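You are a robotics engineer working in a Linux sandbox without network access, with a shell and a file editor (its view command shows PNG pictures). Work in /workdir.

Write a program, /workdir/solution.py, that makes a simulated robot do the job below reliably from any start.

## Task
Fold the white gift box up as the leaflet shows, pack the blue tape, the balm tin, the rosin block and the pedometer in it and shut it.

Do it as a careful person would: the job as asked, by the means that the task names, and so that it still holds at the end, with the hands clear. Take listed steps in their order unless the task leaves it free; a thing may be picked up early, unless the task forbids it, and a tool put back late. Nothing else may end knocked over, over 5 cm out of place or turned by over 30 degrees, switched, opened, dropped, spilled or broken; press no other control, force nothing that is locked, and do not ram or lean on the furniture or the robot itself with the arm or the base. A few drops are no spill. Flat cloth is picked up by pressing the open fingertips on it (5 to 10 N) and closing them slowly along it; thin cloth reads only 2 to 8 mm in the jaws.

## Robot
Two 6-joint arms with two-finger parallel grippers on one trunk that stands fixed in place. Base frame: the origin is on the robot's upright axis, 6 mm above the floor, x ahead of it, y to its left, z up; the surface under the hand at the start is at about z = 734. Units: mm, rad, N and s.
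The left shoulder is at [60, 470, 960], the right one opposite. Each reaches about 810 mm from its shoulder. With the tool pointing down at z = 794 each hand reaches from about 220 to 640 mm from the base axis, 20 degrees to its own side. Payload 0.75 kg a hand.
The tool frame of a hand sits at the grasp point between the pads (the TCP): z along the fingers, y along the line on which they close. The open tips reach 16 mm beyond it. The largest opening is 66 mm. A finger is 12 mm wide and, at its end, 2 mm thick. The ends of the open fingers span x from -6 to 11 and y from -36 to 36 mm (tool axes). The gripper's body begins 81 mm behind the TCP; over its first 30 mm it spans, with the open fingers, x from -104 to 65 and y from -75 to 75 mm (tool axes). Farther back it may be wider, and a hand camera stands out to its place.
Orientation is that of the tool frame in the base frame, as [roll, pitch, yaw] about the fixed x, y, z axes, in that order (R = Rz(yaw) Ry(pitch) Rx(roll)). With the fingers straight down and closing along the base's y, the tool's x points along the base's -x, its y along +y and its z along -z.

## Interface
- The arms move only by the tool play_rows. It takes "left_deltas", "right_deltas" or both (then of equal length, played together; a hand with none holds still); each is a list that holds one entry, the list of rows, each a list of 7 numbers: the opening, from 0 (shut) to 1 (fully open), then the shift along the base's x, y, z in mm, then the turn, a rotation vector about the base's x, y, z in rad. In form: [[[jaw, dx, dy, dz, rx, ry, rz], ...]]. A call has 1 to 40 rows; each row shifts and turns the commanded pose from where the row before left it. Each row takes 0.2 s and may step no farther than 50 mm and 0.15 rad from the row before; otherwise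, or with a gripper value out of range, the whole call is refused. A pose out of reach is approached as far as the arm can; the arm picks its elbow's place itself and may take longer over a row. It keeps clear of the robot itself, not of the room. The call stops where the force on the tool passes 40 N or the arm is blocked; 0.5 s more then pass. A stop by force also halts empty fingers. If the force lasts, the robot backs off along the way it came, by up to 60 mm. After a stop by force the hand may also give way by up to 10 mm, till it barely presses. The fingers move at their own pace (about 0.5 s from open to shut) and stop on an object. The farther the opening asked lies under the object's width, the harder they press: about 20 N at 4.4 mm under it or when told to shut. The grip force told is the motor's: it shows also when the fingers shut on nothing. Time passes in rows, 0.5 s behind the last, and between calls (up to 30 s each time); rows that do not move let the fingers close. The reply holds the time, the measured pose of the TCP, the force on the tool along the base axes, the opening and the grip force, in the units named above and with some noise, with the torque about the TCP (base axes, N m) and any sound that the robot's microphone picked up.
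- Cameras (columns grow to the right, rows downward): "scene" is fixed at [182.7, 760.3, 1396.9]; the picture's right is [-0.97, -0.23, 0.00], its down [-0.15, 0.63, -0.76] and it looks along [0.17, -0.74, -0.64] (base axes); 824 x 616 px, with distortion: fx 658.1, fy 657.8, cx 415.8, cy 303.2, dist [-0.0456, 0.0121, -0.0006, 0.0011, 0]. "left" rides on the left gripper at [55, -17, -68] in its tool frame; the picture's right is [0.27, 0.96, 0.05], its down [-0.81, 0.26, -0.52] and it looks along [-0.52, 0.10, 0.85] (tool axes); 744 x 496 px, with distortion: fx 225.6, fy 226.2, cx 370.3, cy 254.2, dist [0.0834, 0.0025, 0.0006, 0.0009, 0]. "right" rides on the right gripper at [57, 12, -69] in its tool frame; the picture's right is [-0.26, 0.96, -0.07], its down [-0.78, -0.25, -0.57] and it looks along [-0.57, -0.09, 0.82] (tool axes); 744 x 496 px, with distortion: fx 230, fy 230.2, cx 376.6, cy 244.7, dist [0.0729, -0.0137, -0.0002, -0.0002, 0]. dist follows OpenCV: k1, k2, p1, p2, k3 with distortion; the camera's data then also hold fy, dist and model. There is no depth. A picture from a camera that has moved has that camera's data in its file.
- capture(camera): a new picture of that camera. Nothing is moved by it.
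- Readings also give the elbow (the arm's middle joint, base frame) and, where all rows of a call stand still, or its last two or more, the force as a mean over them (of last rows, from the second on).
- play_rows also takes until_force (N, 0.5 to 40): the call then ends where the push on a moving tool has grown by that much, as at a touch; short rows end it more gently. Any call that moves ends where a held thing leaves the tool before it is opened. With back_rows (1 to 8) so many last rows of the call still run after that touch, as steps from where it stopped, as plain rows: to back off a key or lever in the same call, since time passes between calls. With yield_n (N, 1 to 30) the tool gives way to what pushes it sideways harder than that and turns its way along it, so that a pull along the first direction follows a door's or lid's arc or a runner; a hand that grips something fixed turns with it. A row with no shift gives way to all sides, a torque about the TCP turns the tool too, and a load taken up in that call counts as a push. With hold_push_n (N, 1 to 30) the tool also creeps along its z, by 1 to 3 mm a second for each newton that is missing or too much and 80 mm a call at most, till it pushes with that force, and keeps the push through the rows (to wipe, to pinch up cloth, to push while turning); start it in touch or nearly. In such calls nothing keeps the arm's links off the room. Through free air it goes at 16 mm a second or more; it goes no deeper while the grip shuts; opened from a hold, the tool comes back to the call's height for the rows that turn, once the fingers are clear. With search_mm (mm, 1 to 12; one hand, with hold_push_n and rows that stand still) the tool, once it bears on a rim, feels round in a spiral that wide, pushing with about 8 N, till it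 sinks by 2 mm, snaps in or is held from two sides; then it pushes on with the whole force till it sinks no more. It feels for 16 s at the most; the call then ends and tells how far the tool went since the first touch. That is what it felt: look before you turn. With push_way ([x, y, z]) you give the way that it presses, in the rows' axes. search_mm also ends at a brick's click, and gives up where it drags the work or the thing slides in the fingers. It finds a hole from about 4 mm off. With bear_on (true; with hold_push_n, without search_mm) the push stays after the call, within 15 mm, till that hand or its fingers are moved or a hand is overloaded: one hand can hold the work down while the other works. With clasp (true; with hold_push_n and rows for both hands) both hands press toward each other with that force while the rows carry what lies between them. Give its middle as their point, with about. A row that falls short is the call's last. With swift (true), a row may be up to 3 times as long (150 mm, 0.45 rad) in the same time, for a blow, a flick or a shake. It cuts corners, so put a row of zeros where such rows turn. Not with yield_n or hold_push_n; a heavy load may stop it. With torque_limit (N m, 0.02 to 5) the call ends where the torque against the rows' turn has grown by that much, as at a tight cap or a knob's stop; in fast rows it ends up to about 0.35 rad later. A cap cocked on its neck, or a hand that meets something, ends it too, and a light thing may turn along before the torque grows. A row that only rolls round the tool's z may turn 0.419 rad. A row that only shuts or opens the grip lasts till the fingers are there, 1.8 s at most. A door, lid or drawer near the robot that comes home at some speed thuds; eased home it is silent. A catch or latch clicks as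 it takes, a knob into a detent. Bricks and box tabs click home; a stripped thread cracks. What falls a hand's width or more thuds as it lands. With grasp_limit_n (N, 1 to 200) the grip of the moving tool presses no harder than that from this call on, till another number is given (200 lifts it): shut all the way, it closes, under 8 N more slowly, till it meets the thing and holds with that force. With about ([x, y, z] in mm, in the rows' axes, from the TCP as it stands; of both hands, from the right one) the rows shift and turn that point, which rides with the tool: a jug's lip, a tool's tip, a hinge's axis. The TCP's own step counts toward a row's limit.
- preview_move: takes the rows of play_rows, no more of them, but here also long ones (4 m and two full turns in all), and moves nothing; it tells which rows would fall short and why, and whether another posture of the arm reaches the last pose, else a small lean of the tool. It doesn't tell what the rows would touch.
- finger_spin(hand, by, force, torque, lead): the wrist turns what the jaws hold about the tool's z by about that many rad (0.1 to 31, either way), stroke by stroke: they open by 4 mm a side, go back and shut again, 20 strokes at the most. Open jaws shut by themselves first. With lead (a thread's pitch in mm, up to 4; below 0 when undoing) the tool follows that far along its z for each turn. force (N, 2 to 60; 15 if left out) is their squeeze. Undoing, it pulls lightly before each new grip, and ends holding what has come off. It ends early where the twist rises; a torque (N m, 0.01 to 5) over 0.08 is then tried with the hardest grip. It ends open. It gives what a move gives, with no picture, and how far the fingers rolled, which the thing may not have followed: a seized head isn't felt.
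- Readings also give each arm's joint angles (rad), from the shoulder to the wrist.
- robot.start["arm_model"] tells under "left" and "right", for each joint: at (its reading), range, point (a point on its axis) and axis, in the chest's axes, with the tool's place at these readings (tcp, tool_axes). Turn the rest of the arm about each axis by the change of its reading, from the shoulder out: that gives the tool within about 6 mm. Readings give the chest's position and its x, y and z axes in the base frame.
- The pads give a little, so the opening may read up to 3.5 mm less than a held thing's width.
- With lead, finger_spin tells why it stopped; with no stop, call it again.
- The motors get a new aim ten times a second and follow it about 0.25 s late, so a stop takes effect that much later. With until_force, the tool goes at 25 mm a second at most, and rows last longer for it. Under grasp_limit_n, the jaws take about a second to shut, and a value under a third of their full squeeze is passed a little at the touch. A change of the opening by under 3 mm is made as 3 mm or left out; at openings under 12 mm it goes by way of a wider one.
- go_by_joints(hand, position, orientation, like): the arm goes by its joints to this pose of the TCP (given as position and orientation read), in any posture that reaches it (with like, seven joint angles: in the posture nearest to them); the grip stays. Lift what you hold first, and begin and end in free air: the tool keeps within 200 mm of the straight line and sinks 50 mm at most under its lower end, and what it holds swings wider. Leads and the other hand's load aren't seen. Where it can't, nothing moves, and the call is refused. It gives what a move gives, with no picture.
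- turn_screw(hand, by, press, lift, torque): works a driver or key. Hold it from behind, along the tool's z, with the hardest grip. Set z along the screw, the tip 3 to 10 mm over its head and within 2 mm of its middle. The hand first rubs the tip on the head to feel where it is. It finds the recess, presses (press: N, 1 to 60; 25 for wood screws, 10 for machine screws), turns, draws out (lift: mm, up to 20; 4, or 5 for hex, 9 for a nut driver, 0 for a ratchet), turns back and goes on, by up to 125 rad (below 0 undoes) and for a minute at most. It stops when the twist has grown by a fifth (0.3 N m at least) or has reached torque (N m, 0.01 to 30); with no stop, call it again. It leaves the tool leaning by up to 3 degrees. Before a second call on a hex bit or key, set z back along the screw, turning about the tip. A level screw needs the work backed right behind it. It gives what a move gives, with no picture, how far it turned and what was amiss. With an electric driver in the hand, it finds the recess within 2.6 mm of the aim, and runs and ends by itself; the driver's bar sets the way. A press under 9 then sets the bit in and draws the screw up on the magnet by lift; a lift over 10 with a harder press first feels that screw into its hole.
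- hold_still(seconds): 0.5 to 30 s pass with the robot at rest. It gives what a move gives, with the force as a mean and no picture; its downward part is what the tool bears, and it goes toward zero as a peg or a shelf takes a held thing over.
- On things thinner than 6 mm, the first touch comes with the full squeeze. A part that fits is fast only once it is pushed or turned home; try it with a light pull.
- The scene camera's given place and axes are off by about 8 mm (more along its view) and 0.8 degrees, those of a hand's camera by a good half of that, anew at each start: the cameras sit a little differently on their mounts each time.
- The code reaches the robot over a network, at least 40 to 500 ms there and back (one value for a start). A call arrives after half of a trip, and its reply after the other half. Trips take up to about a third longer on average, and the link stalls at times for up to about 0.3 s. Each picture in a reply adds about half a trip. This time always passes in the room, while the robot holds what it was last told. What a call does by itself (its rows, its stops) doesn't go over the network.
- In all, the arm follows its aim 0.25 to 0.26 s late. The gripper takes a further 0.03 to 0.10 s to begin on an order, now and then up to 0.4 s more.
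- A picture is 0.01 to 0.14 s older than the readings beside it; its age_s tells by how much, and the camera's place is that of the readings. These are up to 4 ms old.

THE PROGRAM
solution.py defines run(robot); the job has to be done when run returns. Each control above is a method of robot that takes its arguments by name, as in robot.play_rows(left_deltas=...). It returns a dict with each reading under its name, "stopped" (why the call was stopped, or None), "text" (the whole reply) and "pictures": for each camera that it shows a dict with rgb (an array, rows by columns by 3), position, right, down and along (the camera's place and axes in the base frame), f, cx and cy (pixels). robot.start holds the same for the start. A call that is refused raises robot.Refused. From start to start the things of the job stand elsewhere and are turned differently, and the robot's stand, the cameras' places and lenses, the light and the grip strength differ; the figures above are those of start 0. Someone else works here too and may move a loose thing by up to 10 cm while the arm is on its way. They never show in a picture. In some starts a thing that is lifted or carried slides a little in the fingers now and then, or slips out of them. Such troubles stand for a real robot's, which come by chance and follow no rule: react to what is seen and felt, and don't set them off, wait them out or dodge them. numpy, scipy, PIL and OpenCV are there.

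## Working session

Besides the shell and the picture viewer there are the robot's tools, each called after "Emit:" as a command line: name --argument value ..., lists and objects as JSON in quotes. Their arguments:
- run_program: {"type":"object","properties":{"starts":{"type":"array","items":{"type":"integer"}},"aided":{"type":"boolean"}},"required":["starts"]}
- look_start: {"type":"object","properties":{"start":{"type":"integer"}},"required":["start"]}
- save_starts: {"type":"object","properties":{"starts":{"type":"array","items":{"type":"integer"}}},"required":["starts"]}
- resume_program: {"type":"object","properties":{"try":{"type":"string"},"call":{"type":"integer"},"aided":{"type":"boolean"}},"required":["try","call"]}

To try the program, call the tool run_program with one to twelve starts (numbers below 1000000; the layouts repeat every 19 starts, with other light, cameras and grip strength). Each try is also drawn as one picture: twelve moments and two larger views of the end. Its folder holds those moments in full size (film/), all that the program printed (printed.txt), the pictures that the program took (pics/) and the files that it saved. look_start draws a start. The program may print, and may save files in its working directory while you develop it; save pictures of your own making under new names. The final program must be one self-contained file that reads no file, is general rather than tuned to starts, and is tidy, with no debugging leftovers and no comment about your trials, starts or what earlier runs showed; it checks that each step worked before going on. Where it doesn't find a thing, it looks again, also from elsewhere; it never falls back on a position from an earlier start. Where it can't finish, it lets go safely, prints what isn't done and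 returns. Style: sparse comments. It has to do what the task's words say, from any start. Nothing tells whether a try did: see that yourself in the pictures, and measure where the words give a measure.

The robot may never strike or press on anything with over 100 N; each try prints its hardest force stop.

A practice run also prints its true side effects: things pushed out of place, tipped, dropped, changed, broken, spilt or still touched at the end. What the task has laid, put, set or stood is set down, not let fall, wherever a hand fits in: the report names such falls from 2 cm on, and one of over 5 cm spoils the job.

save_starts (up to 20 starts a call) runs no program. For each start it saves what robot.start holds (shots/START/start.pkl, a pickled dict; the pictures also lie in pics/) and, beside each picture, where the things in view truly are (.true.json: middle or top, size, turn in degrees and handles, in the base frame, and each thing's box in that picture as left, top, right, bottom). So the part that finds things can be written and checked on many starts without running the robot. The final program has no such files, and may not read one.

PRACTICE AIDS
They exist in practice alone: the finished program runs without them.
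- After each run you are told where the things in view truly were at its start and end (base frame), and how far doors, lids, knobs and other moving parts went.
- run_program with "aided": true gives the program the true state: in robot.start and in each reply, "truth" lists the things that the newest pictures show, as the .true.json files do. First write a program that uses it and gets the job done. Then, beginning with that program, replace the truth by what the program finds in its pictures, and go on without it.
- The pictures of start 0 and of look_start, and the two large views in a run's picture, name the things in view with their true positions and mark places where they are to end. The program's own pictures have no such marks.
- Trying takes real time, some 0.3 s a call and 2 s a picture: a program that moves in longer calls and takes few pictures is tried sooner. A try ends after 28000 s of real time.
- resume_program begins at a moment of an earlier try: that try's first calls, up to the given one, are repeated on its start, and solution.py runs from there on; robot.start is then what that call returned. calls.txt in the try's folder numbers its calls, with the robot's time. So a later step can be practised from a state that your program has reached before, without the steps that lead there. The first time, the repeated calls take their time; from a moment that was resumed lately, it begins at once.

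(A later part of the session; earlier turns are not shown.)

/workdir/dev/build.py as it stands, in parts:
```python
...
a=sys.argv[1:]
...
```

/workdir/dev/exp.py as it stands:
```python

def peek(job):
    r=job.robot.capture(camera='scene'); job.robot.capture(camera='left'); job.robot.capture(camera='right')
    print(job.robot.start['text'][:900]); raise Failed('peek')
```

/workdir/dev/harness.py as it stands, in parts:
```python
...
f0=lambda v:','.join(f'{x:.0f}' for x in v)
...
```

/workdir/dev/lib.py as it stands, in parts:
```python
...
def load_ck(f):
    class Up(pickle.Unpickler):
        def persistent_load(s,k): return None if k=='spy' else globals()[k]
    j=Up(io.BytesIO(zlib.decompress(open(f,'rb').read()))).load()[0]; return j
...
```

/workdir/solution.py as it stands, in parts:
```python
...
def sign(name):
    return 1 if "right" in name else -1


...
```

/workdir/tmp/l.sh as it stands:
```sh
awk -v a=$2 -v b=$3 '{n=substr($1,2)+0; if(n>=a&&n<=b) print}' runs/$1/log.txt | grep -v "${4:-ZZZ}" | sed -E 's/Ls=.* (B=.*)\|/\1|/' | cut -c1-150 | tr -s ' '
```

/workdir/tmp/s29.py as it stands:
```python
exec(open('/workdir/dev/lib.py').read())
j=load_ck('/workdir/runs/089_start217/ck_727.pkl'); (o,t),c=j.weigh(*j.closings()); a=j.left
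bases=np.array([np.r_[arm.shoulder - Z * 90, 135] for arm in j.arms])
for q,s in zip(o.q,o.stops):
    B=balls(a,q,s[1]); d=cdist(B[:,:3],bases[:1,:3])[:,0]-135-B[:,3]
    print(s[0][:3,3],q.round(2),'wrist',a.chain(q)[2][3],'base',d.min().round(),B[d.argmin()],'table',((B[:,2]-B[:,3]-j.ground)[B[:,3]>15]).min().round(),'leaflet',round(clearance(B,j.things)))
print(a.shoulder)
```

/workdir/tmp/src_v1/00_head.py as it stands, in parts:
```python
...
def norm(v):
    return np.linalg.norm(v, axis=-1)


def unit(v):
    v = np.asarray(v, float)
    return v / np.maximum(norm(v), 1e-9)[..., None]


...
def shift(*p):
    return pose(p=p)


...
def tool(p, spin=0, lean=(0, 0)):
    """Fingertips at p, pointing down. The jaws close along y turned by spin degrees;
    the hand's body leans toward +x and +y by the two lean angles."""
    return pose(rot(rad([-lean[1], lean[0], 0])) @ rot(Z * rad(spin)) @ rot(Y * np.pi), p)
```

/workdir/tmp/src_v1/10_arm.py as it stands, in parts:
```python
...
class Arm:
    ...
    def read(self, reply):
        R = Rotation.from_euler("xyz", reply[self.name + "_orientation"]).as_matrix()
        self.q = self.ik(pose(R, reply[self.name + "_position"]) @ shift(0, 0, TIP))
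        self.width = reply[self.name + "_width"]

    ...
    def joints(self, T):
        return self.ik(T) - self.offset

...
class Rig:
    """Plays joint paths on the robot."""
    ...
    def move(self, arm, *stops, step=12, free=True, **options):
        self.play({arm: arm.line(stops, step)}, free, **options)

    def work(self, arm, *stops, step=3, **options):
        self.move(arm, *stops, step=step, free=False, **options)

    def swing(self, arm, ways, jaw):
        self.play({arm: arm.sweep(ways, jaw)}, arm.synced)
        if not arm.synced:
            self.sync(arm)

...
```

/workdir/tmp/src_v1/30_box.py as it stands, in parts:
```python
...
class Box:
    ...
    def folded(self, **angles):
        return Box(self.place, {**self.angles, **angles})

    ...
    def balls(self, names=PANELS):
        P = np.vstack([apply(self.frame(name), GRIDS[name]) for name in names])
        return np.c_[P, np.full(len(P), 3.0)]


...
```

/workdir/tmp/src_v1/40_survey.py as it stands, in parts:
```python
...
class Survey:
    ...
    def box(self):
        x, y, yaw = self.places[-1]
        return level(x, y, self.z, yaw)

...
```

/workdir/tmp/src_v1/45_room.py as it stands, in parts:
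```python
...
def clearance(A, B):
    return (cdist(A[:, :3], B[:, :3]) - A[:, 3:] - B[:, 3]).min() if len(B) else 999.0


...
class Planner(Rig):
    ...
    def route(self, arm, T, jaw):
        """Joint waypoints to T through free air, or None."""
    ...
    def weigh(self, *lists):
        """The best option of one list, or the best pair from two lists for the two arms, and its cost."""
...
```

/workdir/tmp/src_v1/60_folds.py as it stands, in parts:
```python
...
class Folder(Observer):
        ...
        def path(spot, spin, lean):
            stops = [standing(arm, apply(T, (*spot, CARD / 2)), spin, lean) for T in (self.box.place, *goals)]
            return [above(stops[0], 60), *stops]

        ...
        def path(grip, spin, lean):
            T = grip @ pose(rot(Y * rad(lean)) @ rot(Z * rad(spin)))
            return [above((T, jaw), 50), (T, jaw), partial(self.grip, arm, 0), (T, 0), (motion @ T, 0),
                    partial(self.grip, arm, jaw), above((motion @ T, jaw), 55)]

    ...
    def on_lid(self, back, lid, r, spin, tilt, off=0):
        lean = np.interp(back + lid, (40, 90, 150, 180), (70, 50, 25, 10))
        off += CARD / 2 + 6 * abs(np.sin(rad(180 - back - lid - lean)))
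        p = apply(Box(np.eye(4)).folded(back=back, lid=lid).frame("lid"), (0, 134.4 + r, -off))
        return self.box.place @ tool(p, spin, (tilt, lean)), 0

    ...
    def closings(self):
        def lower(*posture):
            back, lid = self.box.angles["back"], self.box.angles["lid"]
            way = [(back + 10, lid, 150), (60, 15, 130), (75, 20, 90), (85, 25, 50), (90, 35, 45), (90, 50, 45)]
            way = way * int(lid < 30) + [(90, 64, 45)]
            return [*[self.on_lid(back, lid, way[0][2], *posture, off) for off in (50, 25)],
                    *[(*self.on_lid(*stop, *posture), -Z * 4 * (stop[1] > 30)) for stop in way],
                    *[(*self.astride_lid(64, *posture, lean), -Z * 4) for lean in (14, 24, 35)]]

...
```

```bash
cd /workdir && dev/p <<'E'
sub('src/60_folds.py','''        lean = np.interp(back + lid, (40, 90, 150, 180), (70, 50, 25, 10))''','''        lean = np.interp(back + lid, (15, 35, 90, 150, 180), (50, 70, 50, 25, 10))''',
'''            return [*[self.on_lid(back, lid, way[0][2], *posture, off) for off in (50, 25)],
''','''            far, close = (self.on_lid(back, lid, way[0][2], *posture, off) for off in (50, 25))
            return [far if back + lid > 50 else (shift(*self.box.place[:3, 1] * 30) @ close[0], 0), close,
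''')
E
python3 tmp/s29.py | head -5
cat > tmp/s32.py <<'E'
exec(open('/workdir/dev/lib.py').read())
j=load_ck('/workdir/runs/089_start217/ck_727.pkl'); a=j.left
for back,lid in ((8,3),(10,6),(12,8),(16,5),(16,10),(20,10),(24,12),(28,14),(35,12),(42,12),(50,15),(60,25),(60,40)):
    j.box=j.box.folded(back=back,lid=lid)
    (o,t),c=j.weigh(*j.closings()); card=j.box.balls()
    r=[]
    for q,s in list(zip(o.q,o.stops))[:4]:
        B=balls(a,q,s[1]); r.append((round(s[0][2,3]-j.ground),round(((B[:,2]-B[:,3]-j.ground)[B[:,3]>15]).min()),round(clearance(B,card))))
    print(back,lid,round(c,2),o.path.args,r,j.route(a,*o.stops[0]) is not None)
E
python3 tmp/s32.py
```

```text
[330.5 329.3 793.9] [ 0.2  0.6  2.3 -1.2  1.1  1.1] wrist [341.4 514.4 891.5] base 73.0 [280.4 412.5 851.3  20. ] table 25.0 leaflet 86
[336.3 299.8 793.9] [ 0.1  0.6  2.3 -1.3  1.1  1. ] wrist [346.5 484.8 891.5] base 88.0 [286.1 383.1 851.3  20. ] table 25.0 leaflet 77
[341.2 274.2 847.5] [ 0.   0.5  2.3 -1.4  1.2  1. ] wrist [345.7 472.8 913.9] base 97.0 [288.3 364.4 889.9  20. ] table 60.0 leaflet 93
[361.3 170.5 910.3] [-0.4  0.2  2.1 -1.3  1.   0.4] wrist [ 373.1  345.  1023.8] base 178.0 [ 295.5  381.6 1111.6   36. ] table 152.0 leaflet 129
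[371.6 117.7 881.2] [-0.5  0.4  2.  -1.2  0.8  0.1] wrist [ 387.   275.2 1016.3] base 195.0 [ 274.7  348.1 1140.9   36. ] table 139.0 leaflet 118
8 3 0.32 (0, 15) [(6, 2, 27), (6, 2, 4), (63, 47, -6), (167, 152, 76)] True
10 6 0.06 (0, 15) [(20, 15, 30), (20, 15, 8), (77, 51, -8), (167, 152, 59)] True
12 8 0.08 (0, 15) [(32, 19, 34), (32, 19, 11), (88, 54, -7), (167, 152, 45)] True
16 5 0.09 (0, 15) [(38, 23, 35), (38, 23, 12), (93, 57, -6), (167, 152, 39)] True
16 10 0.13 (0, 15) [(51, 25, 39), (51, 25, 15), (105, 61, -6), (167, 152, 24)] True
20 10 0.13 (0, 15) [(65, 30, 41), (65, 30, 18), (116, 76, -7), (167, 152, 11)] True
24 12 0.12 (0, 15) [(83, 39, 44), (83, 39, 22), (131, 95, -7), (167, 152, 2)] True
28 14 0.11 (0, 15) [(100, 61, 46), (100, 61, 23), (145, 113, -7), (167, 152, 8)] True
35 12 0.09 (0, 15) [(117, 81, 48), (117, 81, 23), (157, 129, -7), (167, 152, -11)] True
42 12 0.08 (0, 15) [(121, 91, 49), (136, 106, 25), (171, 148, -6), (167, 152, -13)] True
50 15 0.06 (0, 15) [(150, 128, 50), (161, 139, 25), (186, 172, -6), (167, 152, -6)] True
60 25 0.06 (0, 15) [(187, 180, 51), (190, 183, 26), (196, 197, -6), (167, 152, 24)] True
60 40 0.2 (0, 15) [(97, 102, 51), (92, 97, 26), (71, 118, -22), (65, 127, -19)] True
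```

```bash
cd /workdir && for r in 089_start218 089_start217 089_start213; do n=$(grep -m1 '===== roll_front' runs/$r/log.txt | cut -d' ' -f1 | tr -d '#'); sh tmp/l.sh $r $n $((n+22)); echo; done
```

```text
 [391.2 96.4 0.1]]
 [391.2 96.4 0.1]]
#389 see (367,97,7) Ls=87 Rs=85 Lf=85 Rf=84 Lb=-13 Rb=-6 F=21 lid=-2 | err [3.5 0.9] 0.1 q 425 186 477
#389 ===== roll_front cost 0.81 | r j1 0.10 room 38 [-90,12] | l j4 0.39 room 73 [(0,60),0,(20,-50)] | apart 20
#391 glance (367,97,7) Ls=87 Rs=85 Lf=85 Rf=84 Lb=-13 Rb=-6 F=21 | err [3.3 0.7] 0.2 q 259 98 283
#392 l(0,54,12.7)e(-2,-1,-1)w0F(1,3,2)5
#393 l(2,54,12.9)e(-0,-1,-0)w0F(0,3,2)14
#394 l(3,55,3.1)e(1,1,-0)w0F(-0,-1,-19)21
#395 l(3,56,3.1)e(1,1,-0)w0F(-1,-2,-19)22
#396 glance (367,97,7) Ls=87 Rs=85 Lf=85 Rf=84 Lb=-13 Rb=-6 F=21 lid=-2 | err [3.6 1.1] 0.1 q 109 44 114
#397 l(2,55,3.1)e(1,1,-0)w0F(-1,-2,-19)23 r(-1,-196,31.4)e(-1,-0,-0)w0F(-3,-2,1)11
#398 l(2,56,3.0)e(1,2,-0)w0F(-1,-4,-21)24 r(-1,-100,86.1)e(-1,-24,79)w0F(-78,155,-156)16
#399 l(2,56,3.0)e(1,2,-0)w0F(-1,-5,-21)24 r(2,-73,13.8)e(2,3,6)w30F(-0,2,-5)30
#400 l(3,59,2.9)e(2,5,-0)w0F(-2,-9,-23)27 r(5,-80,13.4)e(5,-4,6)w9F(-3,6,-6)16
#401 l(-0,56,3.1)e(-2,2,-0)w0F(0,-1,-20)19 r(-4,-84,13.5)e(-4,-0,0)w9F(2,-5,-5)33
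#402 l(-2,55,3.3)e(-3,1,0)w0F(1,1,-19)21 r(-7,-84,13.0)e(-7,-1,-1)w8F(4,-4,-7)36
#403 l(-2,54,3.2)e(-3,0,-0)w0F(1,1,-19)20 r(-8,-86,12.9)e(-8,-3,-0)w9F(6,-6,-7)17
#404 l(-2,54,3.2)e(-3,0,-0)w0F(1,1,-19)23 r(-8,-86,12.3)e(-8,-2,-1)w8F(5,-5,-8)39
#405 l(-2,54,3.1)e(-4,-0,-0)w0F(2,2,-19)19 r(-9,-86,12.1)e(-9,-3,-0)w9F(6,-7,-6)18
#405 [ heard: click, click ]
#406 l(-1,56,2.9)e(-2,2,-0)w0F(1,-1,-20)24 r(-4,-84,11.5)e(-4,-1,3)w8F(3,1,-3)18
#407 l(-1,56,3.0)e(-2,2,-0)w0F(1,-1,-20)25 r(-0,-85,11.6)e(-0,-2,2)w30F(1,0,-1)8
#408 l(-1,56,3.0)e(-2,2,-0)w0F(1,-1,-20)24 r(1,-86,75.0)e(1,-2,-2)w30F(-2,1,2)8
#410 l(3,55,62.9)e(1,1,-0)w0F(-1,-1,0)8

#385 see (365,107,8) Ls=88 Rs=86 Lf=85 Rf=83 Lb=-14 Rb=-10 F=22 | err [ 1.5 -1.3] 0.2 q 557 154 603
#385 ===== roll_front cost 0.92 | r j1 0.08 room 38 [-90,12] | l j4 0.36 room 73 [(0,60),0,(20,-50)] | apart 21
#387 glance (365,106,8) Ls=88 Rs=86 Lf=85 Rf=83 Lb=-15 Rb=-10 F=22 | err [ 1.2 -0.7] 0.4 q 328 92 349
#388 l(3,55,14.3)e(1,1,1)w0F(-1,-1,-1)7
#389 l(1,57,4.0)e(-1,2,1)w0F(0,-3,-22)20
#390 l(1,57,3.9)e(-1,2,1)w0F(-0,-3,-22)20
#391 glance (365,106,8) Ls=88 Rs=86 Lf=85 Rf=83 Lb=-15 Rb=-10 F=22 | err [-0. 0.8] 0.5 q 76 50 84
#392 l(1,56,4.0)e(-1,2,1)w0F(0,-2,-22)20 r(-0,-195,31.2)e(-0,1,-1)w0F(-2,-3,3)12
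#393 l(1,57,3.7)e(-1,3,0)w0F(0,-3,-22)23 r(-1,-98,86.5)e(-1,-22,79)w0F(-58,188,-157)16
#394 l(1,57,3.7)e(-1,4,0)w0F(0,-4,-23)25 r(2,-71,12.8)e(2,5,5)w31F(1,1,-5)25
#395 l(2,58,3.6)e(-1,4,0)w0F(-0,-6,-24)23 r(3,-77,12.9)e(3,-1,6)w17F(1,5,-6)38
#396 l(-1,56,3.9)e(-3,3,1)w0F(1,-4,-23)23 r(-2,-83,12.6)e(-2,-0,-0)w9F(3,-4,-6)36
#397 l(-3,55,4.0)e(-5,1,1)w0F(2,-0,-21)21 r(-6,-85,12.4)e(-6,-2,-0)w8F(4,-3,-8)34
#398 l(-3,54,3.9)e(-6,0,1)w0F(2,0,-21)21 r(-7,-86,11.9)e(-7,-3,-0)w9F(7,-5,-8)19
#399 l(-3,54,4.0)e(-6,0,1)w0F(2,1,-21)23 r(-7,-85,11.6)e(-7,-2,-0)w8F(4,-5,-7)37
#400 l(-4,54,4.0)e(-6,0,1)w0F(2,1,-20)21 r(-8,-86,11.5)e(-8,-3,-0)w9F(7,-6,-7)21
#400 [ heard: click, click ]
#401 l(-2,55,3.7)e(-4,1,0)w0F(2,-1,-22)25 r(-3,-84,10.8)e(-3,-1,2)w8F(4,3,-4)18
#402 l(-2,55,3.8)e(-4,1,1)w0F(2,-1,-22)25 r(-1,-82,8.7)e(-1,1,-1)w30F(1,-1,0)23
#403 l(-2,55,3.8)e(-4,1,1)w0F(2,-1,-22)27 r(-0,-83,75.6)e(-0,0,-1)w30F(1,1,0)8
#405 l(1,54,61.0)e(-2,1,-2)w0F(-0,3,4)9

#438 see (377,69,11) Ls=86 Rs=87 Lf=86 Rf=87 Lb=-28 Rb=-13 F=21 lid=-2 | err [ 3.4 -0.3] 0.3 q 550 210 602
#438 ===== roll_front cost 0.59 | r j1 0.20 room 37 [-90,12] | l j4 0.42 room 73 [(0,60),0,(20,-50)] | apart 23
#440 glance (377,69,11) Ls=86 Rs=87 Lf=86 Rf=87 Lb=-28 Rb=-13 F=21 | err [ 3.3 -0.7] 0.3 q 308 115 329
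#441 l(1,55,14.1)e(-0,0,1)w0F(-1,-2,-1)5
#442 l(1,56,3.2)e(-1,1,-0)w0F(-0,-1,-19)21
#443 l(0,56,3.1)e(-1,1,-0)w0F(-0,-1,-19)22
#444 glance (376,69,11) Ls=86 Rs=87 Lf=86 Rf=87 Lb=-28 Rb=-13 F=21 lid=-2 | err [ 2.6 -1.1] 0.2 q 120 68 128
#445 l(2,56,3.1)e(-1,2,-0)w0F(-0,-1,-19)23 r(0,-195,31.6)e(0,1,-1)w0F(2,0,0)11
#446 l(1,57,3.0)e(-1,3,-0)w0F(-0,-3,-21)23 r(-1,-91,88.6)e(-1,-15,81)w0F(-101,43,-135)13
#447 l(1,57,3.9)e(-1,3,1)w0F(1,-2,-22)5 r(0,-72,12.6)e(0,4,5)w30F(2,3,-6)2
#447 [ stopped in row 27 (right hand): the held thing left the tool; the commanded pose is now the measured one ]
#449 l(2,57,3.3)e(-1,3,0)w0F(-1,-5,-22)15 r(1,-70,11.1)e(1,6,4)w31F(-0,1,-4)3
#450 l(2,58,3.1)e(-1,4,-0)w0F(-1,-5,-22)17 r(2,-73,11.1)e(2,3,4)w24F(0,3,-4)8
#451 l(-1,57,3.6)e(-4,3,0)w0F(0,-3,-21)17 r(-5,-83,12.3)e(-5,-0,1)w9F(3,-4,-7)19
#452 l(-3,55,3.4)e(-6,1,0)w0F(1,-1,-20)15 r(-7,-84,11.4)e(-7,-1,-1)w9F(4,-5,-6)28
#453 l(-3,55,3.3)e(-6,1,0)w0F(1,-0,-20)17 r(-8,-85,11.2)e(-8,-2,-0)w9F(5,-7,-6)12
#453 [ heard: click, click ]
#454 l(-1,56,3.1)e(-4,2,-0)w0F(0,-2,-20)18 r(-4,-83,10.9)e(-4,-0,2)w8F(3,1,-3)16
#455 l(-1,56,3.2)e(-4,2,-0)w0F(0,-2,-21)17 r(-1,-83,11.1)e(-1,-0,1)w30F(1,-0,-1)20
#456 l(-1,56,3.2)e(-4,2,-0)w0F(0,-2,-21)17 r(-1,-83,77.6)e(-1,0,1)w30F(1,-1,-1)7
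#458 l(6,50,68.8)e(3,-4,6)w0F(-2,-4,-5)10
```

```bash
cd /workdir && ls dev; grep -n "wrist_force" dev/*.py | head; sed -n 1,200p dev/harness.py 2>/dev/null | cut -c1-220 | head -150
```

```text
build.py
ed.py
exp.py
exp_ok058.py
exp_old1.py
exp_old2.py
flat.py
harness.py
kin0.py
kin1.py
lib.py
mock.py
p
probe.py
station.py
trk.py
trv.py
util.py
dev/harness.py:28:                        o+=f" {a.name[0]}({f0(p[:2])},{p[2]:.1f})e({f0(p-apply(inv(R),a.target[:3,3]))})w{a.width:.0f}F({f0(a.push@R[:3,:3])}){norm(r[a.name+'_wrist_force']):.0f}"

import pickle, base64, zlib, io, traceback, time, sys
np.set_printoptions(precision=1,suppress=True,linewidth=200)
SHORT={'left side':'Ls','right side':'Rs','left front ear':'Lf','right front ear':'Rf','left back ear':'Lb','right back ear':'Rb','front':'F','top':'T','inner':'I','back':'B','lid':'lid','left wing':'Lw','right wing':'Rw
LONG={'front wall':'front','wall top':'top','inner wall':'inner','back wall':'back','left lid wing':'left wing','right lid wing':'right wing','lid flap':'flap','':'floor'}
MOCK='MOCK' in globals(); JOB=[]; DATA=[]; BRIEF=[]; LOGF=open('log.txt','w')
f0=lambda v:','.join(f'{x:.0f}' for x in v)
def log(*a): print(f'#{JOB[0].robot.n}' if JOB else '',*a,file=LOGF,flush=True)
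def brief(s): BRIEF.append(s); log('>>',s)
def xyyaw(T): return f0([*T[:2,3],deg(heading(T))])
def show(b): return f'({xyyaw(b.place)}) '+' '.join(f'{s}={b.angles[n]:.0f}' for n,s in SHORT.items() if abs(b.angles[n])>1.5)
class Spy:
    def __init__(s,robot): s.r=robot; s.start=robot.start; s.Refused=robot.Refused; s.n=0; s.keys=set(robot.start)|{'taken'}; s.truth={}; s.raw=None
    def __getattr__(s,k):
        f=getattr(s.r,k)
        def g(**kw):
            s.n+=1
            try: r=f(**kw)
            except s.Refused as e: s.n-=1; log('   ',k,'refused',str(e)[:100]); raise
            if k=='capture': s.truth.update({t['name']:t for t in r.get('truth',[])}); s.raw=r['pictures'][kw['camera']]
            else: s.truth={}
            if k=='play_rows':
                j=JOB[0]; o=''
                for a in j.arms:
                    a.read(r)
                    if a.busy and j.box:
                        R=j.box.place; p=apply(inv(R),a.at[:3,3])
                        o+=f" {a.name[0]}({f0(p[:2])},{p[2]:.1f})e({f0(p-apply(inv(R),a.target[:3,3]))})w{a.width:.0f}F({f0(a.push@R[:3,:3])}){norm(r[a.name+'_wrist_force']):.0f}"
                if o: log('      ',o)
            for l in r['text'].splitlines():
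                if k!='capture' and l.split(':')[0] not in s.keys and 'allow a turn' not in l and 'stops so far' not in l and '_mean ' not in l: log('   [',l[:150],']')
            return r
        return g
class Pk(pickle.Pickler):
    def persistent_id(s,o):
        if isinstance(o,Spy): return 'spy'
        if isinstance(o,type) and o.__module__==Spy.__module__: return o.__name__
def true_box(job,names=()):
    """true box in the true frame"""
    spy=job.robot
    for more in (0,1):
        b=Box(np.eye(4),getattr(job,'tb',job.box).angles); got=[]; seen=set()
        for t in spy.truth.values():
            n=LONG.get(t['name'][15:],t['name'][15:])
            if t['name'].startswith('white gift box') and n in PANELS: b.angles[n]=t.get('now',0); seen.add(n); got+=[(n,t['centre'])]*(n not in ('lid','flap','left wing','right wing'))
        if more or (len(got)>3 and set(names)<=seen): break
        spy.capture(camera='scene')
    if len(got)<3: return None
    def mid(n):
        o=np.array(PANELS[n][3]); return np.r_[(o.min(0)+o.max(0))/2,0]-Y*1.5*(n=='inner')
    P=np.array([apply(b.frame(n),mid(n)) for n,_ in got]); Q=np.array([c for _,c in got]); p,q=P-P.mean(0),Q-Q.mean(0)
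    R=rot(Z*np.arctan2(np.cross(p,q)[:,2].sum(),(p*q)[:,:2].sum())); b.place=pose(R,Q.mean(0)-R@P.mean(0)); b.place[2,3]=job.box.place[2,3]
    b.seen=seen; job.tb=b; return b
def wrap(cls,name):
    def deco(f):
        old=getattr(cls,name); setattr(cls,name,lambda *a,**k:f(old,*a,**k))
    return deco
AIDED=lambda j:'truth' in j.robot.start or bool(j.robot.truth)
@wrap(Observer,'picture')
def _(old,j,arm=None):
    v=old(j,arm); v.raw={**j.robot.raw,'rgb':int(np.asarray(j.robot.raw['rgb']).sum())}; return v
@wrap(View,'calibrate')
def _(old,v,*a): v.cal=a; old(v,*a)
def tracked(old,j,views,names,kind,tr):
    if MOCK: return j.box
    t0=time.process_time(); est=None if OPT.get('truth')=='only' else old(); t0=time.process_time()-t0
    tb=true_box(j,names) if AIDED(j) else None
    if tb:
        if getattr(j,'regauge',True): j.gauge=j.box.place@inv(tb.place); j.regauge=False; log('gauge',j.box.place[:2,3]-tb.place[:2,3],deg(heading(j.gauge)).round(1))
        tb=Box(j.gauge@tb.place,{n:tb.angles[n] if n in tb.seen else (est or j.box).angles[n] for n in PANELS})
    DATA.append(dict(n=j.robot.n,kind=kind,prior=Box(j.box.place,j.box.angles).__dict__,names=list(names),true=tb and tb.__dict__.copy(),est=est and est.__dict__.copy(),views=[(v.raw,v.cal) for v in views]))
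    o=f'{kind} '+(show(tb or est) if tb or est else 'LOST')
    if tb and 'only'!=OPT.get('truth'):
        o+=' | LOST' if not est else f' | err {est.place[:2,3]-tb.place[:2,3]} {deg(heading(est.place)-heading(tb.place)):.1f} '+' '.join(f'{s}{est.angles[n]-tb.angles[n]:+.0f}' for n,s in SHORT.items() if abs(est.angles
    log(o,'q',*getattr(tr,'q',''))
    return (tb or est or j.box) if OPT.get('truth') else est
@wrap(Tracker,'refine')
def _(old,t,*a):
    r=old(t,*a); t.q=r[1:]; return r
@wrap(Tracker,'search')
def _(old,t,*a): return tracked(lambda:old(t,*a),JOB[0],t.views,t.names,'see',t)
@wrap(Tracker,'follow')
def _(old,t): return tracked(lambda:old(t),JOB[0],t.views,(),'  glance',t)
if MOCK: Tracker.__init__=lambda t,v,tab,prior,names=():t.__dict__.update(views=v,names=names)
@wrap(Observer,'touch')
def _(old,j,arm):
    v=old(j,arm); j.regauge=True; log('calibrated',arm.name,j.survey.sound,abs(j.survey.misses).max().round(1),len(j.survey.sightings),arm.offset*1000,arm.mount[3:],f'z {j.survey.z:.1f} rms {np.sqrt(np.mean(j.survey.miss
def why(j,os,cost):
    s=f'cost {cost:.2f}'
    for o in os:
        m=np.minimum(o.q-o.arm.limits[:,0],o.arm.limits[:,1]-o.q).min(0)
        s+=f' | {o.arm.name[0]} j{m.argmin()} {m.min():.2f} room {j.room(o.balls):.0f} '+str([a for a in o.path.args if not isinstance(a,np.ndarray)]).replace(' ','')
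    return s+(f' | apart {clearance(os[0].balls,os[1].balls):.0f}' if len(os)>1 else '')
@wrap(Planner,'choose')
def _(old,j,*lists,limit=4):
    os,cost=j.weigh(*lists); name=os[0].path.func.__qualname__.split('.')[1]
    if name!='watch' or cost>1.5: log('=====',name,why(j,os,cost))
    if name not in ('watch','touch'): BRIEF.append(name.split('_')[0][:5]+(f'({cost:.1f})' if cost>1.5 else ''))
    if cost>limit: raise Failed('no room')
    return os
@wrap(Job,'station')
def _(old,j,*a):
    t0=time.process_time(); r=old(j,*a); brief(f'[{xyyaw(r[0])} c{r[1]:.1f}]'); log(f'{time.process_time()-t0:.0f}s'); return r
@wrap(Planner,'let_go')
def _(old,j):
    e=sys.exc_info()[1]; brief(f'!#{j.robot.n} {str(e)[:75]}!'); log(' > '.join(f'{t.name}' for t in traceback.extract_tb(e.__traceback__))); old(j)
@wrap(Job,'observe')
def _(old,j,*a):
    if sys._getframe(2).f_code.co_name in ('fold','pack','shut'): checkpoint(j)
    old(j,*a)
@wrap(Good,'find')
def _(old,g,views,z):
    ok=old(g,views,z); t=JOB[0].robot.truth.get(g.name); log('   ',g.name,len(views),ok and xyyaw(g.place)+f' h{g.place[2,3]-z:.0f}',t and f0([*t['centre'],t['yaw'],t['tilt']])); return ok
Good.__getstate__=lambda g:{**g.__dict__,'view':None}
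@wrap(Observer,'find_tray')
def _(old,j):
    old(j); t=j.robot.truth.get('gift goods tray'); log('tray',xyyaw(j.tray),t and f0([*t['centre'],t['yaw']]))
def checkpoint(job):
    if MOCK: return
    with open(f'ck_{job.robot.n}.pkl','wb') as f:
        b=io.BytesIO(); Pk(b).dump((job,job.robot.n)); f.write(zlib.compress(b.getvalue()))
Table.__getstate__=lambda t:{**t.__dict__,'to_edge':t.to_edge.round().astype('f4'),'to_things':np.minimum(t.to_things,80).round().astype('f4')}
def run(robot):
    spy=Spy(robot)
    if STATE:
        class Up(pickle.Unpickler):
            def persistent_load(s,k): return spy if k=='spy' else globals()[k]
        job,spy.n=Up(io.BytesIO(zlib.decompress(base64.b64decode(STATE)))).load()
    else: job=Job(spy); job.stage='find_blank'
    JOB.append(job); stages=list(Job.STAGES)
    try:
        if 'exp' in OPT: globals()[OPT['exp']](job)
        for job.stage in stages[stages.index(job.stage):stages.index(OPT.get('to',stages[-1]))+1]:
            log('########',job.stage); getattr(job,job.stage)()
        for a in job.arms: job.park(a)
        brief('DONE')
    except Exception as e:
        brief(f'FAIL #{spy.n} '+'>'.join(f'{t.name}:{t.lineno}' for t in traceback.extract_tb(e.__traceback__)[1:] if t.name not in ('_','<lambda>'))+' '+repr(e)[:100])
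    print(' '.join(BRIEF)[-900:]); pickle.dump(DATA,open('data.pkl','wb'))
```

```bash
cd /workdir; cat dev/build.py
```

```text
--
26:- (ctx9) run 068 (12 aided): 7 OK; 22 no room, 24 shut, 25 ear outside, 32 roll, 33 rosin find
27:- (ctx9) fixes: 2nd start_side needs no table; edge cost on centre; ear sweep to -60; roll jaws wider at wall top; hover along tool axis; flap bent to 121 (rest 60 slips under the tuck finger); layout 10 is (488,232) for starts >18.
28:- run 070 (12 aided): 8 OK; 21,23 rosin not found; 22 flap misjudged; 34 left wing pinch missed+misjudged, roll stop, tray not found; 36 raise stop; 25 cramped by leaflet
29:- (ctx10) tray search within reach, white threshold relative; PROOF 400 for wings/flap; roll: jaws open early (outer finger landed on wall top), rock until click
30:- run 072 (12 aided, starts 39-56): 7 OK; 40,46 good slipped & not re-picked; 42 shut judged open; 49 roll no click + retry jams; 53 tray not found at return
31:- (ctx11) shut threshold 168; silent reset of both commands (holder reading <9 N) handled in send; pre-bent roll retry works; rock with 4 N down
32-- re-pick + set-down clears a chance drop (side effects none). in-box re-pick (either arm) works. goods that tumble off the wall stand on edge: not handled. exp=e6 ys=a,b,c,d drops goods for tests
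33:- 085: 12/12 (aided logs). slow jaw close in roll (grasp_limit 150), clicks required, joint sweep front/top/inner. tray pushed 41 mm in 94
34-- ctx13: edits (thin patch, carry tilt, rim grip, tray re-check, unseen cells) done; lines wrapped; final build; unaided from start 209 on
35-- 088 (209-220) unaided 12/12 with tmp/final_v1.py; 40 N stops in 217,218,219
import sys, glob, base64, zlib, os
a=sys.argv[1:]
src=''.join(open(f).read() for f in sorted(glob.glob('/workdir/src/*.py')))
import re; src=re.sub(r'\n{4,}','\n\n\n',src)
if a[:1]!=['final']:
    o=dict(x.split('=') for x in a); st='None'
    if 'from' in o:
        run,n=o['from'].split(':'); st=repr(base64.b64encode(open(f'/workdir/runs/{run}/ck_{n}.pkl','rb').read())); print('resume',f'runs/{run}','call',n)
    src+=f'\nSTATE={st}\nOPT={o!r}\n'+open('/workdir/dev/harness.py').read()
    if 'exp' in o: src+=open('/workdir/dev/exp.py').read()
compile(src,'solution.py','exec')
open('/workdir/solution.py','w').write(src)
```

```bash
cd /workdir && python3 - <<'E'
f='dev/harness.py'; s=open(f).read()
s=s.replace("""{norm(r[a.name+'_wrist_force']):.0f}\"""","""{'R('+f0(-np.array(r[a.name+'_wrist_force'])@R[:3,:3])+')' if OPT.get('vec') else ''}{norm(r[a.name+'_wrist_force']):.0f}\"""")
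open(f,'w').write(s)
E
ls runs/089_start218/ck_3* runs/089_start217/ck_3*; python3 dev/build.py from=089_start217:379 to=fold_front vec=1
```

```text
runs/089_start217/ck_316.pkl
runs/089_start217/ck_334.pkl
runs/089_start217/ck_354.pkl
runs/089_start217/ck_379.pkl
runs/089_start218/ck_316.pkl
runs/089_start218/ck_336.pkl
runs/089_start218/ck_357.pkl
runs/089_start218/ck_384.pkl
resume runs/089_start217 call 379
```

Emit:
resume_program --try "runs/089_start217" --call 379 --aided true

```text
start 217: the program ran to its end; ended at 1123 s after 35 calls; force stops 0; side effects: none; picture: runs/090_start217/film.png
truly, at the start (base frame, mm): white gift box middle [320.0, 102.0, 744.0], turned -9.0 degrees; blue tape middle [461.0, -290.0, 757.0], turned -8.0 degrees; white gift box inside top [320.0, 104.0, 746.0], turned -9.0 degrees; balm tin middle [380.0, -179.0, 757.0], turned 179.0 degrees; rosin block middle [389.0, -257.0, 757.0], turned 99.0 degrees; pedometer middle [445.0, -153.0, 756.0], turned -63.0 degrees; white gift box front wall middle [303.0, -7.0, 744.0], turned to -0.0 degrees (shut 90.0, open 0.0); white gift box right side middle [425.0, 86.0, 744.0], turned to 0.0 degrees (shut 90.0, open 0.0); white gift box right front ear middle [407.0, -25.0, 744.0], turned to -0.0 degrees (shut 90.0, open 0.0); white gift box wall top middle [299.0, -35.0, 744.0], turned to -0.0 degrees (shut 90.0, open 0.0); white gift box inner wall middle [295.0, -61.0, 744.0], turned to 0.0 degrees (shut 90.0, open 0.0); white gift box left side middle [216.0, 118.0, 744.0], turned to 0.0 degrees (shut 90.0, open 0.0); white gift box left front ear middle [199.0, 7.0, 744.0], turned to -0.0 degrees (shut 90.0, open 0.0); gift goods tray middle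 [423.0, -227.0, 748.0], turned 10.0 degrees; white gift box back wall middle [337.0, 211.0, 744.0], turned to -0.0 degrees (shut 90.0, open 0.0); white gift box right back ear middle [441.0, 195.0, 744.0], turned to 0.0 degrees (shut 90.0, open 0.0)
truly, at the end (base frame, mm): white gift box middle [363.0, 108.0, 744.0], turned 8.0 degrees; blue tape middle [461.0, -290.0, 757.0], turned -8.0 degrees; white gift box inside top [363.0, 109.0, 746.0], turned 8.0 degrees; balm tin middle [380.0, -179.0, 757.0], turned 179.0 degrees; rosin block middle [389.0, -257.0, 757.0], turned 99.0 degrees; pedometer middle [445.0, -153.0, 756.0], turned -63.0 degrees; white gift box lid middle [332.0, 322.0, 744.0], turned to -0.0 degrees (shut 90.0, open 0.0); white gift box right back ear middle [432.0, 229.0, 768.0], turned to -9.6 degrees (shut 90.0, open 0.0); white gift box left back ear middle [260.0, 203.0, 768.0], turned to -15.0 degrees (shut 90.0, open 0.0); white gift box back wall middle [347.0, 217.0, 744.0], turned to 0.0 degrees (shut 90.0, open 0.0); white gift box right lid wing middle [426.0, 338.0, 745.0], turned to 1.3 degrees (shut 90.0, open 0.0); white gift box left lid wing middle [237.0, 311.0, 745.0], turned to 1.2 degrees (shut 90.0, open 0.0); white gift box lid flap middle [317.0, 421.0, 744.0], turned to 0.0 degrees (shut 90.0, open 0.0); gift goods tray middle [423.0, -227.0, 748.0], turned 10.0 degrees; white gift box right side middle [444.0, 119.0, 768.0], turned to 90.0 degrees (shut 90.0, open 0.0); white gift box left side middle [282.0, 96.0, 768.0], turned to 90.0 degrees (shut 90.0, open 0.0)
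truly, parts that move: white gift box front wall turns from 90 (shut) to 0 (open) degrees: -0 at the start, -0 to 90.6 on the way, 89.5 at the end; white gift box right side turns from 90 (shut) to 0 (open) degrees: 0 at the start, 0 to 144.4 on the way, 90 at the end; white gift box right front ear turns from 90 (shut) to 0 (open) degrees: -0 at the start, -23 to 143.4 on the way, 89.6 at the end; white gift box wall top turns from 90 (shut) to 0 (open) degrees: -0 at the start, -0.1 to 97.2 on the way, 79.9 at the end; white gift box inner wall turns from 90 (shut) to 0 (open) degrees: 0 at the start, 0 to 111.1 on the way, 99.1 at the end; white gift box left side turns from 90 (shut) to 0 (open) degrees: 0 at the start, 0 to 147.4 on the way, 90 at the end; white gift box left front ear turns from 90 (shut) to 0 (open) degrees: -0 at the start, -31 to 147.4 on the way, 89.6 at the end; white gift box back wall turns from 90 (shut) to 0 (open) degrees: -0 at the start, -1.7 to 8.2 on the way, 0 at the end
roll DONE
```

```bash
cd /workdir && cut -c1-170 runs/090_start217/log.txt | tr -s ' '
```

```text
#379 ######## fold_front
#385 see (365,107,8) Ls=88 Rs=86 Lf=85 Rf=83 Lb=-14 Rb=-10 F=22 | err [ 1.5 -1.4] 0.2 q 562 154 603
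#385 ===== roll_front cost 0.92 | r j1 0.08 room 38 [-90,12] | l j4 0.36 room 73 [(0,60),0,(20,-50)] | apart 21
#387 glance (365,106,8) Ls=88 Rs=86 Lf=85 Rf=83 Lb=-15 Rb=-10 F=22 | err [ 1.1 -1. ] 0.4 q 326 94 348
#388 l(2,56,14.5)e(1,1,1)w0F(-2,-3,-2)R(-3,3,-5)7
#389 l(1,55,13.4)e(-1,0,0)w0F(1,1,0)R(8,-8,-4)13
#390 l(1,55,3.8)e(-0,1,1)w0F(0,-1,-20)R(-4,6,-18)19
#391 l(1,55,3.8)e(-1,1,1)w0F(0,-1,-21)R(-2,3,-20)20
#392 glance (364,108,8) Ls=88 Rs=86 Lf=85 Rf=83 Lb=-15 Rb=-10 F=21 | err [0.6 0.5] 0.4 q 76 46 83
#393 l(2,53,3.8)e(-1,1,1)w0F(0,-2,-21)R(-2,2,-20)20 r(0,-196,32.9)e(0,-0,0)w0F(0,1,-1)R(8,7,-7)13
#394 l(2,55,3.8)e(-1,3,1)w0F(-0,-7,-24)R(-5,2,-23)23 r(-1,-94,87.8)e(-1,-18,80)w0F(-59,189,-156)R(10,10,-5)15
#395 l(2,55,3.8)e(-1,3,1)w0F(-1,-7,-24)R(-5,3,-24)24 r(2,-71,14.3)e(2,5,7)w30F(0,1,-5)R(4,7,-6)11
#396 l(2,56,3.7)e(-1,4,0)w0F(-0,-7,-24)R(-7,3,-24)25 r(4,-76,14.4)e(4,-0,7)w15F(-1,5,-6)R(8,16,-13)23
#397 l(-2,53,3.9)e(-5,1,1)w0F(3,0,-22)R(-3,6,-20)21 r(-4,-84,14.4)e(-4,-1,0)w9F(2,-5,-5)R(-19,-32,5)38
#398 l(-4,51,3.8)e(-7,-0,1)w0F(3,2,-20)R(-2,8,-19)21 r(-7,-85,14.0)e(-7,-2,-0)w8F(4,-4,-7)R(-14,-27,4)30
#399 l(-4,51,3.7)e(-7,-1,0)w0F(3,4,-19)R(-2,7,-19)20 r(-8,-86,13.6)e(-8,-3,-0)w9F(5,-7,-6)R(11,10,-4)16
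#400 l(-4,51,3.7)e(-7,-1,0)w0F(3,4,-19)R(-2,7,-20)21 r(-8,-86,13.0)e(-8,-3,-1)w8F(4,-5,-7)R(-15,-30,3)33
#401 l(-4,51,3.7)e(-7,-1,0)w0F(3,4,-19)R(-1,7,-18)19 r(-8,-86,12.8)e(-8,-3,-0)w9F(6,-6,-6)R(14,13,-7)20
#401 [ heard: click, click ]
#402 l(-2,53,3.5)e(-5,1,0)w0F(2,-0,-21)R(-2,3,-24)24 r(-3,-84,12.4)e(-3,-1,3)w8F(3,2,-4)R(-10,-15,-1)18
#403 l(-2,53,3.6)e(-5,1,0)w0F(2,-0,-21)R(-3,4,-24)25 r(-1,-82,12.8)e(-1,1,3)w30F(1,-0,-2)R(-13,-19,5)24
#404 l(-2,53,3.5)e(-5,1,0)w0F(2,-0,-21)R(-3,4,-24)24 r(1,-84,74.9)e(1,-1,-2)w30F(-1,0,1)R(0,0,8)8
#406 l(2,51,61.2)e(-1,-1,-2)w0F(-1,2,4)R(2,-2,9)9
#412 see (358,108,9) Ls=90 Rs=90 Lf=90 Rf=90 Lb=-15 Rb=-10 F=90 T=80 I=99 | err [ 1.8 -0.5] 0.2 Lf-9 Rf-8 q 523 154 556
#414 >> DONE
```

```bash
cd /workdir && cat src/00_head.py src/10_arm.py src/20_view.py > solution.py && cat >> solution.py <<'E'

def run(robot):
    rig = Rig(robot); arm = rig.right; u = unit((300, 490, 0)); last = {}
    old = robot.play_rows
    class R:
        Refused = robot.Refused; start = robot.start; go_by_joints = staticmethod(robot.go_by_joints)
        @staticmethod
        def play_rows(**k):
            r = old(**k); last['f'] = np.array(r['right_wrist_force']); return r
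    rig.robot = R
    rig.swing(rig.left, [rig.left.joints(rig.left.rest)], 0)
    at = lambda d: tool(np.r_[(arm.shoulder + u * d)[:2], 800], -90)
    rig.swing(arm, [arm.joints(shift(0,0,80)@at(440))], 0)
    for d in (440, 470, 500, 520, 540, 555, 570, 585):
        o = []
        rig.move(arm, at(d - 12))
        for e in (0, 12, 0, -6, 0, 6, 0):
            try: rig.work(arm, at(d + e))
            except Failed: o.append('stop')
            o.append(round(float(norm(last['f']) * np.sign(last['f'] @ u))))
        print(d, o)
E
```

```text
(no output)
```

Emit:
run_program --starts '[219]'

```text
start 219: the program ran to its end; ended at 115 s after 68 calls; force stops 0; side effects: none; picture: runs/091_start219/film.png
truly, at the start (base frame, mm): white gift box middle [388.0, 245.0, 746.0], turned -11.0 degrees; blue tape middle [343.0, -82.0, 759.0], turned -26.0 degrees; white gift box inside top [389.0, 246.0, 748.0], turned -11.0 degrees; balm tin middle [269.0, -125.0, 759.0], turned 178.0 degrees; rosin block middle [404.0, -139.0, 759.0], turned -70.0 degrees; pedometer middle [343.0, -201.0, 758.0], turned -52.0 degrees; gift goods tray middle [344.0, -129.0, 750.0], turned -139.0 degrees; white gift box inner wall middle [357.0, 83.0, 746.0], turned to 0.0 degrees (shut 90.0, open 0.0); white gift box left front ear middle [264.0, 154.0, 746.0], turned to -0.0 degrees (shut 90.0, open 0.0); white gift box front wall middle [367.0, 136.0, 746.0], turned to -0.0 degrees (shut 90.0, open 0.0); white gift box wall top middle [362.0, 109.0, 746.0], turned to -0.0 degrees (shut 90.0, open 0.0); white gift box left side middle [285.0, 265.0, 746.0], turned to 0.0 degrees (shut 90.0, open 0.0); white gift box right front ear middle [471.0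, 114.0, 746.0], turned to -0.0 degrees (shut 90.0, open 0.0); white gift box right side middle [492.0, 225.0, 746.0], turned to 0.0 degrees (shut 90.0, open 0.0); white gift box left back ear middle [306.0, 373.0, 746.0], turned to 0.0 degrees (shut 90.0, open 0.0); white gift box back wall middle [409.0, 353.0, 746.0], turned to -0.0 degrees (shut 90.0, open 0.0)
truly, at the end (base frame, mm): white gift box middle [388.0, 245.0, 746.0], turned -11.0 degrees; blue tape middle [343.0, -82.0, 759.0], turned -26.0 degrees; white gift box inside top [389.0, 246.0, 748.0], turned -11.0 degrees; balm tin middle [269.0, -125.0, 759.0], turned 178.0 degrees; rosin block middle [404.0, -139.0, 759.0], turned -70.0 degrees; pedometer middle [343.0, -201.0, 758.0], turned -52.0 degrees; white gift box inner wall middle [357.0, 83.0, 746.0], turned to 0.0 degrees (shut 90.0, open 0.0); white gift box wall top middle [362.0, 109.0, 746.0], turned to -0.0 degrees (shut 90.0, open 0.0); white gift box front wall middle [367.0, 136.0, 746.0], turned to -0.0 degrees (shut 90.0, open 0.0); white gift box right front ear middle [471.0, 114.0, 746.0], turned to -0.0 degrees (shut 90.0, open 0.0); white gift box left front ear middle [264.0, 154.0, 746.0], turned to -0.0 degrees (shut 90.0, open 0.0); gift goods tray middle [344.0, -129.0, 750.0], turned -139.0 degrees; white gift box right side middle [492.0, 225.0, 746.0], turned to 0.0 degrees (shut 90.0, open 0.0); white gift box left side middle [285.0, 265.0, 746.0], turned to 0.0 degrees (shut 90.0, open 0.0); white gift box left back ear middle [306.0, 373.0, 746.0], turned to 0.0 degrees (shut 90.0, open 0.0); white gift box back wall middle [409.0, 353.0, 746.0], turned to -0.0 degrees (shut 90.0, open 0.0)
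truly, parts that move: white gift box inner wall turns from 90 (shut) to 0 (open) degrees: 0 at the start, 0 to 0 on the way, 0 at the end; white gift box left front ear turns from 90 (shut) to 0 (open) degrees: -0 at the start, -0 to -0 on the way, -0 at the end; white gift box front wall turns from 90 (shut) to 0 (open) degrees: -0 at the start, -0 to -0 on the way, -0 at the end; white gift box wall top turns from 90 (shut) to 0 (open) degrees: -0 at the start, -0 to -0 on the way, -0 at the end; white gift box left side turns from 90 (shut) to 0 (open) degrees: 0 at the start, 0 to 0 on the way, 0 at the end; white gift box right front ear turns from 90 (shut) to 0 (open) degrees: -0 at the start, -0 to -0 on the way, -0 at the end; white gift box right side turns from 90 (shut) to 0 (open) degrees: 0 at the start, 0 to 0 on the way, 0 at the end; white gift box left back ear turns from 90 (shut) to 0 (open) degrees: 0 at the start, 0 to 0 on the way, 0 at the end
440 [-14, -15, 16, 16, -14, -15, 17]
470 [-16, -17, 19, 17, -17, -17, 18]
500 [-18, -19, 20, 20, -18, -18, 20]
520 [-20, -20, 21, 20, -19, -20, 22]
540 [-22, -18, 24, 23, -21, -22, 24]
555 [-24, -26, 26, 26, -24, -25, 27]
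570 [-27, -30, 30, 29, -27, -28, 30]
585 [-30, -28, 34, 31, -30, -31, 35]
```

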